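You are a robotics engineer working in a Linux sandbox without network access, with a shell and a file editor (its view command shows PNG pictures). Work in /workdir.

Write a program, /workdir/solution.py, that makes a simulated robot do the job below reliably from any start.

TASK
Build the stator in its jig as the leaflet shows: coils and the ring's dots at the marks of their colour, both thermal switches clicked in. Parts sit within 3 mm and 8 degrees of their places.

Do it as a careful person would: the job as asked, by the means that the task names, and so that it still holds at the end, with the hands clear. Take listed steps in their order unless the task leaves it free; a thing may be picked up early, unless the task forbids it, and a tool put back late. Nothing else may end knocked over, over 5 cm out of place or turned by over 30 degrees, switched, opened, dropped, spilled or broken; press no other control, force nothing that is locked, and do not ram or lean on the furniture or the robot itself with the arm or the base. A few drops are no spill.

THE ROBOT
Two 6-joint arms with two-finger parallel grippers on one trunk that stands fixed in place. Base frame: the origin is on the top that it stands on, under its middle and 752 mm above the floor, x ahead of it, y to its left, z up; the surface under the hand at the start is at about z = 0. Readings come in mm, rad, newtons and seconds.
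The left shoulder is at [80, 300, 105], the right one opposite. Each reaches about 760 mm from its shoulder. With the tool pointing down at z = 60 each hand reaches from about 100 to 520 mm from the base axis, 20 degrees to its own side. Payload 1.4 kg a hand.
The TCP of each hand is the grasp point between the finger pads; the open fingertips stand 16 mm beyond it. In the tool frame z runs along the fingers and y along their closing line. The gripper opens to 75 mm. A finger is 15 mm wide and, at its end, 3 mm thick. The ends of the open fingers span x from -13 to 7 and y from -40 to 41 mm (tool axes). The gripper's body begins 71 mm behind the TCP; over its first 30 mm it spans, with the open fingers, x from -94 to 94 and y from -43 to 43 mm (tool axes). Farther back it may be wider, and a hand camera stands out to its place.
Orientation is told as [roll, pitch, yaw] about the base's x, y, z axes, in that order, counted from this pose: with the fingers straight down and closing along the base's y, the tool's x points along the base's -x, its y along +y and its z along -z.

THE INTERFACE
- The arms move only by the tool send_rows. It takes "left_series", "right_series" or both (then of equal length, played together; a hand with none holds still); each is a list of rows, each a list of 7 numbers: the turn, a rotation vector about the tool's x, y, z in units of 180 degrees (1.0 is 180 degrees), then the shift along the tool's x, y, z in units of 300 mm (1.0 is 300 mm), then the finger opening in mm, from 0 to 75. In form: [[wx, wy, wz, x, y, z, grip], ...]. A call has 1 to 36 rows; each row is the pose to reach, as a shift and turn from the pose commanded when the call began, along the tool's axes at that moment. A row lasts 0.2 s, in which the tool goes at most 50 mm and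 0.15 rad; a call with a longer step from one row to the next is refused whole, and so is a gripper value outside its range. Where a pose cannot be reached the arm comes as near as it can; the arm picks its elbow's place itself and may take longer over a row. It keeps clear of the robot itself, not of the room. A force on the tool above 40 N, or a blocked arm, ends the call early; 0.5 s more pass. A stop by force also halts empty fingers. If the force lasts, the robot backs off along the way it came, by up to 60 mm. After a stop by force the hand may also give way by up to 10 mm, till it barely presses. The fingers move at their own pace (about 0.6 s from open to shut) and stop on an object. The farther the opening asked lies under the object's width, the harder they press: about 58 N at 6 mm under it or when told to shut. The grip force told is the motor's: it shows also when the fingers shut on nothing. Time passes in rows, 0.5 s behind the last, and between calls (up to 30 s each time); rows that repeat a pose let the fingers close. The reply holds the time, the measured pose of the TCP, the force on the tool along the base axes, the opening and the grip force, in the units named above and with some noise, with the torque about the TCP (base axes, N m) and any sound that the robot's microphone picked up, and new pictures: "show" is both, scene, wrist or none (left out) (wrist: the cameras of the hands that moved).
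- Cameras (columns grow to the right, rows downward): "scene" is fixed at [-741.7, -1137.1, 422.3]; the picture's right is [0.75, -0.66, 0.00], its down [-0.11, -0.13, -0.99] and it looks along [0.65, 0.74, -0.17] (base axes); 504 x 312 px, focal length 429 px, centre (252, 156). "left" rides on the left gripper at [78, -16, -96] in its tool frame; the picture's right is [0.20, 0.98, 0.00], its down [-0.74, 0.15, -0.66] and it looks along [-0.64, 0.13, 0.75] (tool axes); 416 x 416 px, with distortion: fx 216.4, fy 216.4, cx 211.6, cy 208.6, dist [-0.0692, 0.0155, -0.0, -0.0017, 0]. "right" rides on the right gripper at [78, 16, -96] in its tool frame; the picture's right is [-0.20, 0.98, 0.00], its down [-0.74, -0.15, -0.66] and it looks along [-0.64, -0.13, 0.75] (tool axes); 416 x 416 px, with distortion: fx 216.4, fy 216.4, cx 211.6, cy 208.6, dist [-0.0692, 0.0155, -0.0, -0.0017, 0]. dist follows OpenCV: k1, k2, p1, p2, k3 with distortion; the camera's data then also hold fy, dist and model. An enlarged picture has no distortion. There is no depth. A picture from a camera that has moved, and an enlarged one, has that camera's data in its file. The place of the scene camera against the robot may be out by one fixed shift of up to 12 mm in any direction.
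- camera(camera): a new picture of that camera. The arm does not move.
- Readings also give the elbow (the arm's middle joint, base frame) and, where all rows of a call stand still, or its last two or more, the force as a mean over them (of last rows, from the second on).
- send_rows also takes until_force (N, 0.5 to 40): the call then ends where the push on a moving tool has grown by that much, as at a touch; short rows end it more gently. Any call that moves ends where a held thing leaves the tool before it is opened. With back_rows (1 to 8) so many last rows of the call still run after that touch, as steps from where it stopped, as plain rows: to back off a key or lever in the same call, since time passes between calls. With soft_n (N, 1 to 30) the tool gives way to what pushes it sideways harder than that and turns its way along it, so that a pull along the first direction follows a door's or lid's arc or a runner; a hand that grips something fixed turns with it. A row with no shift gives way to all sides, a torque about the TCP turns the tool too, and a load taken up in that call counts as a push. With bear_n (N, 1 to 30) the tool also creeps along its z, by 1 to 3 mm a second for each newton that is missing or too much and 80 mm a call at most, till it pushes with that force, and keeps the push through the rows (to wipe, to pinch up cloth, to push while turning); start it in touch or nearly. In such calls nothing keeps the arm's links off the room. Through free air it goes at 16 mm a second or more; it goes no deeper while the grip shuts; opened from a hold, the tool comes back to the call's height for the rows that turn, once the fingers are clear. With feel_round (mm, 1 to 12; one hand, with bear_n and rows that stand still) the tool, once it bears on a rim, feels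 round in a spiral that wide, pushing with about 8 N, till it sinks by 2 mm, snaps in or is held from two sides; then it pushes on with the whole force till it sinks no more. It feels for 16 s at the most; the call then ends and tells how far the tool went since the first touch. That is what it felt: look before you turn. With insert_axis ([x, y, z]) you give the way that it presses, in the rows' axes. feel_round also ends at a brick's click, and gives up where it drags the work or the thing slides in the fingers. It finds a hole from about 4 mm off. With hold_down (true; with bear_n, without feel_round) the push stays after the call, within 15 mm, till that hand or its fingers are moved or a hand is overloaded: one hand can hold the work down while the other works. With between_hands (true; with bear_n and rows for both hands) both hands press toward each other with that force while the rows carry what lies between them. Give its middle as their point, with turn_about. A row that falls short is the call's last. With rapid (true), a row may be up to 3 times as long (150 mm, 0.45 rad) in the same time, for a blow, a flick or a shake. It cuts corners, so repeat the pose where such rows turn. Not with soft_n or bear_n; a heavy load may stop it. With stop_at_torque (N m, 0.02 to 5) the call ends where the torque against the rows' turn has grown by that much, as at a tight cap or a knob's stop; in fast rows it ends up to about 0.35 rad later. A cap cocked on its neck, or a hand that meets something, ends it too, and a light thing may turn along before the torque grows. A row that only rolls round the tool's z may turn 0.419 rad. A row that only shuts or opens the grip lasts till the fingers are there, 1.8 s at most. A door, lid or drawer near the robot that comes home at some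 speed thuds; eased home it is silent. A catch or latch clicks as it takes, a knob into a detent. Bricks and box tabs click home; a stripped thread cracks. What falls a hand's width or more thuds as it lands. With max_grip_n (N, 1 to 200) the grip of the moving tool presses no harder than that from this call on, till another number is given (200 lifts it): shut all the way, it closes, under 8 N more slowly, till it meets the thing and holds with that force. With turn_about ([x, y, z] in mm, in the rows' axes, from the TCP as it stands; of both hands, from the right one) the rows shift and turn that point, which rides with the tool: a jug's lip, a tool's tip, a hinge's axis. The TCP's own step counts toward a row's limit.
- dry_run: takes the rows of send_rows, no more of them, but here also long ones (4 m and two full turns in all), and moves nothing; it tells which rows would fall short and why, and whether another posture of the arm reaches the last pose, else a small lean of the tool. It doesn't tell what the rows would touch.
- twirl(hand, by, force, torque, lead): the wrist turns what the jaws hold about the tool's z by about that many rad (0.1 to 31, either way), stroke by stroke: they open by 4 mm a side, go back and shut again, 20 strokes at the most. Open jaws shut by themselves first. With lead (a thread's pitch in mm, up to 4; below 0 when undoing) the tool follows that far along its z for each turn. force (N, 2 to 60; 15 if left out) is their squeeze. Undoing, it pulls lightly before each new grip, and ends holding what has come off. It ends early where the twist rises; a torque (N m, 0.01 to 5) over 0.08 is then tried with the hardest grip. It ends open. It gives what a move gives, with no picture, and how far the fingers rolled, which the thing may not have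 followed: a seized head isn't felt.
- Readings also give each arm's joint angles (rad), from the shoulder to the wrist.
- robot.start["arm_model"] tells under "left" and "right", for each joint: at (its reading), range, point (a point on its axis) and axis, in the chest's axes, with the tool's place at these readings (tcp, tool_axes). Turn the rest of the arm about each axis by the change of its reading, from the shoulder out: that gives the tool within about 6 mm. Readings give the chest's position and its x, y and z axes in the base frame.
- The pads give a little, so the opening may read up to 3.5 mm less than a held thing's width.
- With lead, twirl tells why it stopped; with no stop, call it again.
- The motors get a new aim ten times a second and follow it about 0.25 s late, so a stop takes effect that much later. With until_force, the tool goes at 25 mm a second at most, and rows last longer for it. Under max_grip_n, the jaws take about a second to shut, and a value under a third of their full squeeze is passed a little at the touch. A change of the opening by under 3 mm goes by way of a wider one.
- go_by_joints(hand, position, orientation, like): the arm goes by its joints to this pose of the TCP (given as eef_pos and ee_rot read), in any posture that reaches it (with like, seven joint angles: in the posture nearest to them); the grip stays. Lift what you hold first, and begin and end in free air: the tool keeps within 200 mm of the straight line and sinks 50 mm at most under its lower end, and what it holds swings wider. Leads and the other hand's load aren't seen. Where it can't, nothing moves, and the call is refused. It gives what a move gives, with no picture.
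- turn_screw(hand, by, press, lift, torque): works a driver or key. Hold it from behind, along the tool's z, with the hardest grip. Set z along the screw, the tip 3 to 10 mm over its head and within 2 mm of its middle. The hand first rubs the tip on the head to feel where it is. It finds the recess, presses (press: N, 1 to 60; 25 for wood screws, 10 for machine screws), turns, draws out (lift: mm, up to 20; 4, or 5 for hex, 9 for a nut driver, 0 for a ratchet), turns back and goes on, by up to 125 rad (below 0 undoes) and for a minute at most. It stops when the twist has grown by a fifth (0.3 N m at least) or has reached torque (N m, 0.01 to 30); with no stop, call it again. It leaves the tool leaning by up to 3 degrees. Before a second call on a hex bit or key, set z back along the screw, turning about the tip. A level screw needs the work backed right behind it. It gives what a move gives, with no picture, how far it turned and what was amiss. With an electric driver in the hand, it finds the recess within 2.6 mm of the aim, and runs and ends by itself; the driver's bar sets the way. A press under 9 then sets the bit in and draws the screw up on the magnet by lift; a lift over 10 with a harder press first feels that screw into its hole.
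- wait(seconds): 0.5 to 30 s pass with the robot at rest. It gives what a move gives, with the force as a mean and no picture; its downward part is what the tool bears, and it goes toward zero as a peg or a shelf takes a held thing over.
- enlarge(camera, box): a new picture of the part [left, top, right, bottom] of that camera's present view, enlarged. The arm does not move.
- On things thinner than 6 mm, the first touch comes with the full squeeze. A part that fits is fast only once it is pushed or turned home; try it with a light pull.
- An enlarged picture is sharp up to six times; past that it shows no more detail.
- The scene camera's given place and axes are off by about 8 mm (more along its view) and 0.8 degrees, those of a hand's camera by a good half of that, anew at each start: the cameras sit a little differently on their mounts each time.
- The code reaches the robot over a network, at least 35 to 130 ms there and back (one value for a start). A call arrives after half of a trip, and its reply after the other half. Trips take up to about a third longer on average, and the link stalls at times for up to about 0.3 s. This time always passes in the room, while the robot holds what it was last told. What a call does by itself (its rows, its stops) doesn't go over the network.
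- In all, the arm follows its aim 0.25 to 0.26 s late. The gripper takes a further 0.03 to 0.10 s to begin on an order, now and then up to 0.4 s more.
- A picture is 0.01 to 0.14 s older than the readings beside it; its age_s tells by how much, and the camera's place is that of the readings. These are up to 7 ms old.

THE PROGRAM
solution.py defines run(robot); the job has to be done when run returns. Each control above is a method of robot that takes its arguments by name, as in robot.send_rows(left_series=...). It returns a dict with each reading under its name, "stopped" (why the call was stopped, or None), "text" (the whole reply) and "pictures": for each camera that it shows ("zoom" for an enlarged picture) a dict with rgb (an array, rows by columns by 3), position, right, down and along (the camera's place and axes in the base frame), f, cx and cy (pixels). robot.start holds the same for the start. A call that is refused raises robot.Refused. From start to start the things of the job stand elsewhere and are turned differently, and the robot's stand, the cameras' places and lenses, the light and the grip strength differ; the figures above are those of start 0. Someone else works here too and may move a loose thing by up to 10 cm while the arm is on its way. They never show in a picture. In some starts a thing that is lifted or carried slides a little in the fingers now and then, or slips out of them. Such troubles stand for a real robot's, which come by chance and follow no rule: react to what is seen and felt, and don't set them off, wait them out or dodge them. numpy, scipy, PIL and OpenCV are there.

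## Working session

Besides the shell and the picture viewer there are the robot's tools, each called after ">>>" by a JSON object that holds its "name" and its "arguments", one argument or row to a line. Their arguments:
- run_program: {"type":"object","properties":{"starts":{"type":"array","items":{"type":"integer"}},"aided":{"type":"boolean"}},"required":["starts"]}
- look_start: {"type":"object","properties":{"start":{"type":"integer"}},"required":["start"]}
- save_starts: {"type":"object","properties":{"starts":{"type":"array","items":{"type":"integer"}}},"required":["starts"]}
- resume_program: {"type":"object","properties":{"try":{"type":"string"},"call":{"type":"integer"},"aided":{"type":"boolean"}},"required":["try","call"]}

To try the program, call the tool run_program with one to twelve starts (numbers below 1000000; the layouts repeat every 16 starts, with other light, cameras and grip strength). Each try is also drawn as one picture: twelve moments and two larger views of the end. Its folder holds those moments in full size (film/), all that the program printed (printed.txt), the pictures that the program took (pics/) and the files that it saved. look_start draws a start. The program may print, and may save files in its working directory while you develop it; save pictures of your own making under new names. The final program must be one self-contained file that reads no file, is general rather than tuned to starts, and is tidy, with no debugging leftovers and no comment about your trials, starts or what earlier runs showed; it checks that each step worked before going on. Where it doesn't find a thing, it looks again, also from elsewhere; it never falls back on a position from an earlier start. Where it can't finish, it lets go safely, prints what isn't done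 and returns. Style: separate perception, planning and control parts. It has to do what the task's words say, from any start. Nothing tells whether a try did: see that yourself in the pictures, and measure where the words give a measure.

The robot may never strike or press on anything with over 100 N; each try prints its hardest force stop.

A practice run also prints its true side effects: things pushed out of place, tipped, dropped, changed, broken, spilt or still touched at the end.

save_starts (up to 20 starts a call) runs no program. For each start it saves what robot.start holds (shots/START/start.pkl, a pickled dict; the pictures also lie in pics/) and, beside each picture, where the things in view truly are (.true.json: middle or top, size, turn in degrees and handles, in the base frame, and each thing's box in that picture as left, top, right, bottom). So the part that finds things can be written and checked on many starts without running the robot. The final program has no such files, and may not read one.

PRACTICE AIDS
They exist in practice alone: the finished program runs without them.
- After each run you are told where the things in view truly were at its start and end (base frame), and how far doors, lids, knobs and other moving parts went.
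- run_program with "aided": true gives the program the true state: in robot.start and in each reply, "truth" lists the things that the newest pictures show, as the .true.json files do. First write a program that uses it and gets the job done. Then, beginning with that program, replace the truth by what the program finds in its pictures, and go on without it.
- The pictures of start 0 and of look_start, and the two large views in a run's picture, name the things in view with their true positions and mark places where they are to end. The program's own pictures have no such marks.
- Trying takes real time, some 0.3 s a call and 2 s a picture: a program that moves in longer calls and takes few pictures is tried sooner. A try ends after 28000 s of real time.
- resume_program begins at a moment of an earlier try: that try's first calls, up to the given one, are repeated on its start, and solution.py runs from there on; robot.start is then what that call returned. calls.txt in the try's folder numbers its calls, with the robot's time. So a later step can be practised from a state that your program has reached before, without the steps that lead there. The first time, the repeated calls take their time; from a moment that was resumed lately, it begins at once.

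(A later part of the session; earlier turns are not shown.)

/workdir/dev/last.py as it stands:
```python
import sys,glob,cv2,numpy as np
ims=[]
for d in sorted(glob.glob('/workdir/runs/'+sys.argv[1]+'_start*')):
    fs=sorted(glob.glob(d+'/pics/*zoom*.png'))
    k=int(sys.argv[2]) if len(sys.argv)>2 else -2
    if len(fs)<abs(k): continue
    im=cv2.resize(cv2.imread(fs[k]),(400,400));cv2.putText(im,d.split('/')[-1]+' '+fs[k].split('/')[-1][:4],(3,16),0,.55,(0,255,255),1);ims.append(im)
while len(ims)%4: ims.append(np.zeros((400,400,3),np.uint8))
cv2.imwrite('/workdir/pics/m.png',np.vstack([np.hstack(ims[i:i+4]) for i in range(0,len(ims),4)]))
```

View /workdir/pics/m.png

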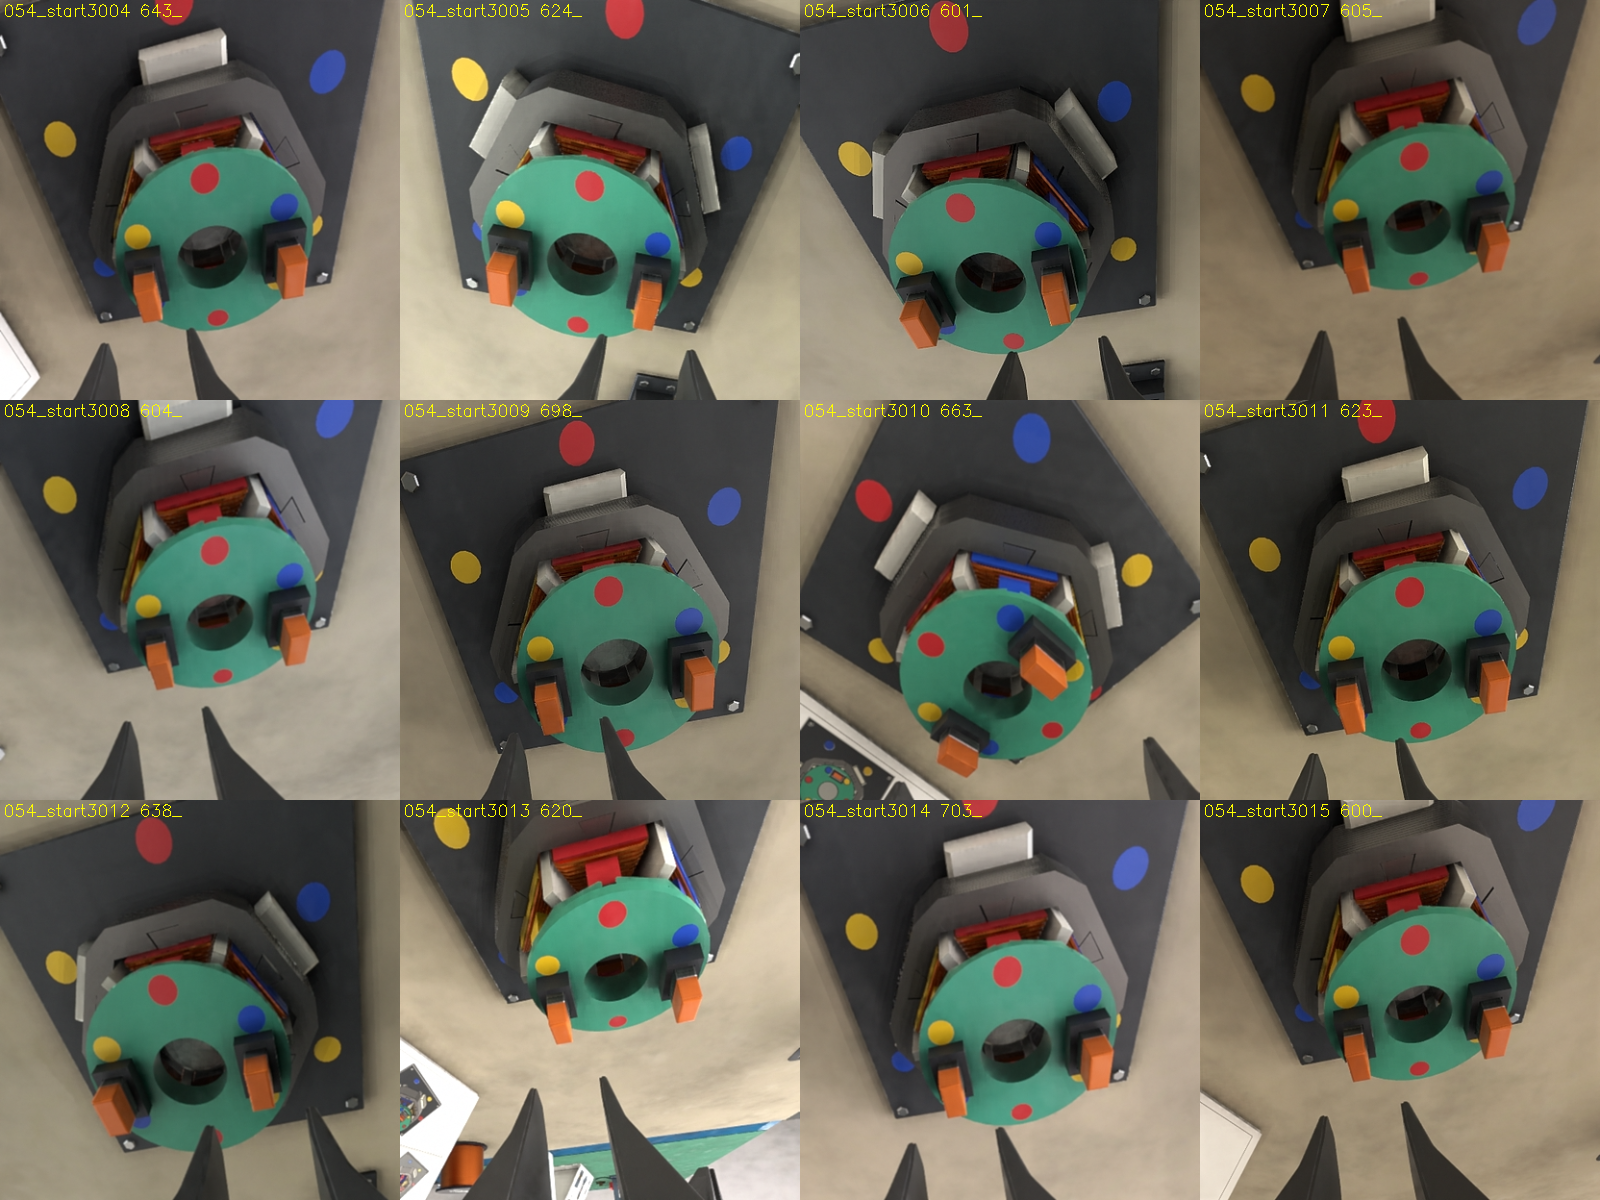

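>>> {"name": "run_program", "arguments": {
  "starts": [3016,3017,3018,3019],
  "aided": false
}}

```text
start 3016: the program ran to its end; ended at 1289 s after 571 calls; force stops 0; side effects: none; picture: runs/055_start3016/film.png
truly, at the start (base frame, mm): stator yoke middle [410.0, 110.0, 14.0], turned 170.0 degrees; red coil middle [206.0, 61.0, 32.0], turned 36.0 degrees; slot wedge middle [400.0, -230.0, 33.0], turned 0.0 degrees; yellow coil middle [357.0, 308.0, 32.0], turned 134.0 degrees; slot wedge middle [400.0, -266.0, 33.0], turned 0.0 degrees; blue coil middle [280.0, 258.0, 32.0], turned 103.0 degrees; slot wedge middle [400.0, -302.0, 33.0], turned 0.0 degrees; red coil middle [457.0, 259.0, 32.0], turned -47.0 degrees; slot wedge middle [400.0, -338.0, 33.0], turned 0.0 degrees; slot wedge middle [400.0, -374.0, 33.0], turned 0.0 degrees; blue coil middle [378.0, 409.0, 32.0], turned 164.0 degrees; slot wedge middle [400.0, -410.0, 33.0], turned 0.0 degrees; link ring middle [219.0, -222.0, 12.0], turned 159.0 degrees; thermal switch middle [315.0, -253.0, 12.0], turned -142.0 degrees; leaflet middle [624.0, -96.0, 133.0], turned -98.0 degrees; wire spool middle [720.0, 320.0, 50.0], turned -125.0 degrees
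truly, at the end (base frame, mm): stator yoke middle [330.0, -60.0, 31.0], turned 150.0 degrees; red coil middle [330.0, -27.0, 40.0], turned 89.0 degrees; yellow coil middle [302.0, -44.0, 40.0], turned 150.0 degrees; slot wedge middle [315.0, -33.0, 37.0], turned 119.0 degrees; red coil middle [330.0, -92.0, 40.0], turned -90.0 degrees; blue coil middle [358.0, -44.0, 40.0], turned 30.0 degrees; link ring middle [330.0, -61.0, 72.0], turned -92.0 degrees; thermal switch middle [302.0, -60.0, 88.0], turned -93.0 degrees
the stator is built

start 3017: the program ran to its end; ended at 1234 s after 533 calls; force stops 0; side effects: none; picture: runs/055_start3017/film.png
truly, at the start (base frame, mm): stator yoke middle [388.0, 147.0, 14.0], turned 74.0 degrees; red coil middle [187.0, -7.0, 32.0], turned 101.0 degrees; slot wedge middle [400.0, -230.0, 33.0], turned 0.0 degrees; yellow coil middle [470.0, 337.0, 32.0], turned 160.0 degrees; slot wedge middle [400.0, -266.0, 33.0], turned 0.0 degrees; blue coil middle [267.0, 129.0, 32.0], turned -10.0 degrees; slot wedge middle [400.0, -302.0, 33.0], turned 0.0 degrees; red coil middle [301.0, 266.0, 32.0], turned 99.0 degrees; slot wedge middle [400.0, -338.0, 33.0], turned 0.0 degrees; yellow coil middle [188.0, 174.0, 32.0], turned 172.0 degrees; slot wedge middle [400.0, -374.0, 33.0], turned 0.0 degrees; blue coil middle [304.0, 326.0, 32.0], turned 118.0 degrees; slot wedge middle [400.0, -410.0, 33.0], turned 0.0 degrees; link ring middle [179.0, -270.0, 12.0], turned 17.0 degrees; thermal switch middle [292.0, -428.0, 12.0], turned 34.0 degrees; thermal switch middle [257.0, -486.0, 12.0], turned 142.0 degrees
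truly, at the end (base frame, mm): stator yoke middle [330.0, -60.0, 31.0], turned 30.0 degrees; yellow coil middle [302.0, -44.0, 40.0], turned 150.0 degrees; slot wedge middle [314.0, -33.0, 37.0], turned 120.0 degrees; blue coil middle [302.0, -76.0, 40.0], turned -149.0 degrees; red coil middle [330.0, -27.0, 40.0], turned 91.0 degrees; yellow coil middle [358.0, -76.0, 40.0], turned -30.0 degrees; blue coil middle [358.0, -44.0, 40.0], turned 30.0 degrees; link ring middle [329.0, -60.0, 72.0], turned -90.0 degrees; thermal switch middle [301.0, -60.0, 88.0], turned 90.0 degrees
the stator is built

start 3018: the program ran to its end; ended at 1258 s after 554 calls; force stops 0; side effects: none; picture: runs/055_start3018/film.png
truly, at the start (base frame, mm): stator yoke middle [501.0, 339.0, 14.0], turned 88.0 degrees; red coil middle [282.0, 189.0, 32.0], turned -13.0 degrees; slot wedge middle [400.0, -130.0, 33.0], turned 0.0 degrees; yellow coil middle [504.0, 443.0, 32.0], turned -62.0 degrees; slot wedge middle [400.0, -166.0, 33.0], turned 0.0 degrees; blue coil middle [220.0, 411.0, 32.0], turned 115.0 degrees; slot wedge middle [400.0, -202.0, 33.0], turned 0.0 degrees; red coil middle [374.0, 340.0, 32.0], turned 16.0 degrees; slot wedge middle [400.0, -238.0, 33.0], turned 0.0 degrees; yellow coil middle [299.0, 266.0, 32.0], turned -123.0 degrees; slot wedge middle [400.0, -274.0, 33.0], turned 0.0 degrees; blue coil middle [140.0, 362.0, 32.0], turned -62.0 degrees; slot wedge middle [400.0, -310.0, 33.0], turned 0.0 degrees; link ring middle [165.0, -123.0, 12.0], turned 131.0 degrees; thermal switch middle [307.0, -240.0, 12.0], turned -33.0 degrees; thermal switch middle [268.0, -316.0, 12.0], turned -130.0 degrees
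truly, at the end (base frame, mm): stator yoke middle [330.0, 40.0, 31.0], turned 30.0 degrees; red coil middle [331.0, 73.0, 40.0], turned 90.0 degrees; slot wedge middle [315.0, 68.0, 37.0], turned 120.0 degrees; yellow coil middle [358.0, 24.0, 40.0], turned -29.0 degrees; blue coil middle [302.0, 23.0, 40.0], turned -150.0 degrees; red coil middle [330.0, 7.0, 40.0], turned -90.0 degrees; slot wedge middle [298.0, 39.0, 37.0], turned 0.0 degrees; yellow coil middle [302.0, 56.0, 40.0], turned 150.0 degrees; blue coil middle [358.0, 57.0, 40.0], turned 30.0 degrees; link ring middle [330.0, 39.0, 72.0], turned -90.0 degrees; thermal switch middle [302.0, 39.0, 88.0], turned 90.0 degrees
the stator is built

start 3019: the program ran to its end; ended at 1258 s after 554 calls; force stops 0; side effects: none; picture: runs/055_start3019/film.png
truly, at the start (base frame, mm): stator yoke middle [376.0, 212.0, 14.0], turned -83.0 degrees; red coil middle [189.0, 121.0, 32.0], turned 141.0 degrees; slot wedge middle [400.0, -130.0, 33.0], turned 0.0 degrees; yellow coil middle [320.0, 500.0, 32.0], turned -64.0 degrees; slot wedge middle [400.0, -166.0, 33.0], turned 0.0 degrees; blue coil middle [307.0, 349.0, 32.0], turned -109.0 degrees; slot wedge middle [400.0, -202.0, 33.0], turned 0.0 degrees; red coil middle [523.0, 320.0, 32.0], turned 153.0 degrees; slot wedge middle [400.0, -238.0, 33.0], turned 0.0 degrees; yellow coil middle [212.0, 190.0, 32.0], turned -101.0 degrees; slot wedge middle [400.0, -274.0, 33.0], turned 0.0 degrees; blue coil middle [176.0, 468.0, 32.0], turned 28.0 degrees; slot wedge middle [400.0, -310.0, 33.0], turned 0.0 degrees; link ring middle [155.0, -101.0, 12.0], turned -36.0 degrees; thermal switch middle [463.0, -275.0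, 12.0], turned -3.0 degrees; thermal switch middle [240.0, -367.0, 12.0], turned -138.0 degrees
truly, at the end (base frame, mm): stator yoke middle [330.0, 40.0, 31.0], turned -149.0 degrees; slot wedge middle [314.0, 68.0, 37.0], turned 121.0 degrees; yellow coil middle [358.0, 24.0, 40.0], turned -29.0 degrees; blue coil middle [302.0, 24.0, 40.0], turned -149.0 degrees; red coil middle [330.0, 73.0, 40.0], turned 91.0 degrees; slot wedge middle [298.0, 40.0, 37.0], turned 1.0 degrees; yellow coil middle [301.0, 56.0, 40.0], turned 150.0 degrees; blue coil middle [358.0, 57.0, 40.0], turned 31.0 degrees; link ring middle [330.0, 41.0, 72.0], turned 92.0 degrees; thermal switch middle [302.0, 40.0, 88.0], turned 91.0 degrees
the stator is built
```

```bash
cd /workdir && python3 dev/last.py 055 && for d in runs/055_start*; do echo "== $d"; cat $d/printed.txt; done; for d in runs/054_start*; do echo "== $d"; cat $d/printed.txt; done; cmp solution.py final_a.py && echo same; python3 dev/lint.py | tail -5
```

```text
== runs/055_start3016
the stator is built
== runs/055_start3017
the stator is built
== runs/055_start3018
the stator is built
== runs/055_start3019
the stator is built
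== runs/054_start3004
the stator is built
== runs/054_start3005
the stator is built
== runs/054_start3006
ring: stopped in row 8 (right hand): the held thing left the tool; the commanded pose is now the measured one
the stator is built
== runs/054_start3007
the stator is built
== runs/054_start3008
the stator is built
== runs/054_start3009
blue: it has slipped out of the grip
blue: stopped in row 7 (left hand): the held thing left the tool; the commanded pose is now the measured one
blue: it has slipped out of the grip
the stator is built
== runs/054_start3010
ring: stopped in row 18 (left hand): the held thing left the tool; the commanded pose is now the measured one
switch: something is in the way of the fingers
the stator is built
== runs/054_start3011
the stator is built
== runs/054_start3012
the stator is built
== runs/054_start3013
red: stopped in row 8 (left hand): the held thing left the tool; the commanded pose is now the measured one
the stator is built
== runs/054_start3014
red: stopped in row 10 (right hand): the held thing left the tool; the commanded pose is now the measured one
the stator is built
== runs/054_start3015
the stator is built
same
2495 print(f'{kind}: {failure}')
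2512 print(f'withdrawing: {failure}')
2525 print(f'giving up: {failure}')
2528 print('not done: ' + ', '.join(left_over) if left_over else 'the stator is built')
```

View /workdir/pics/m.png

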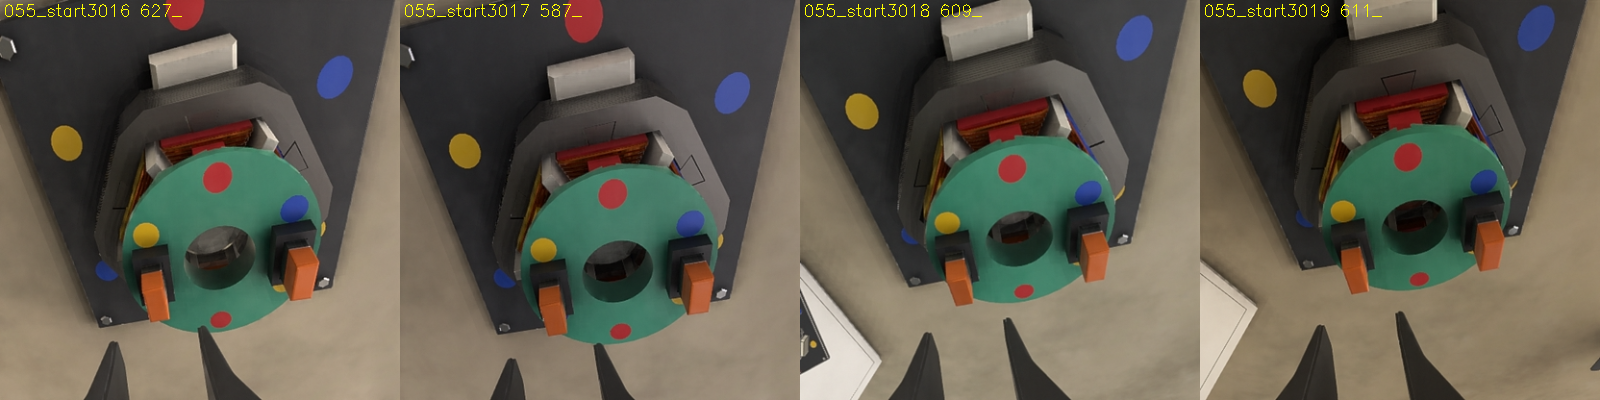

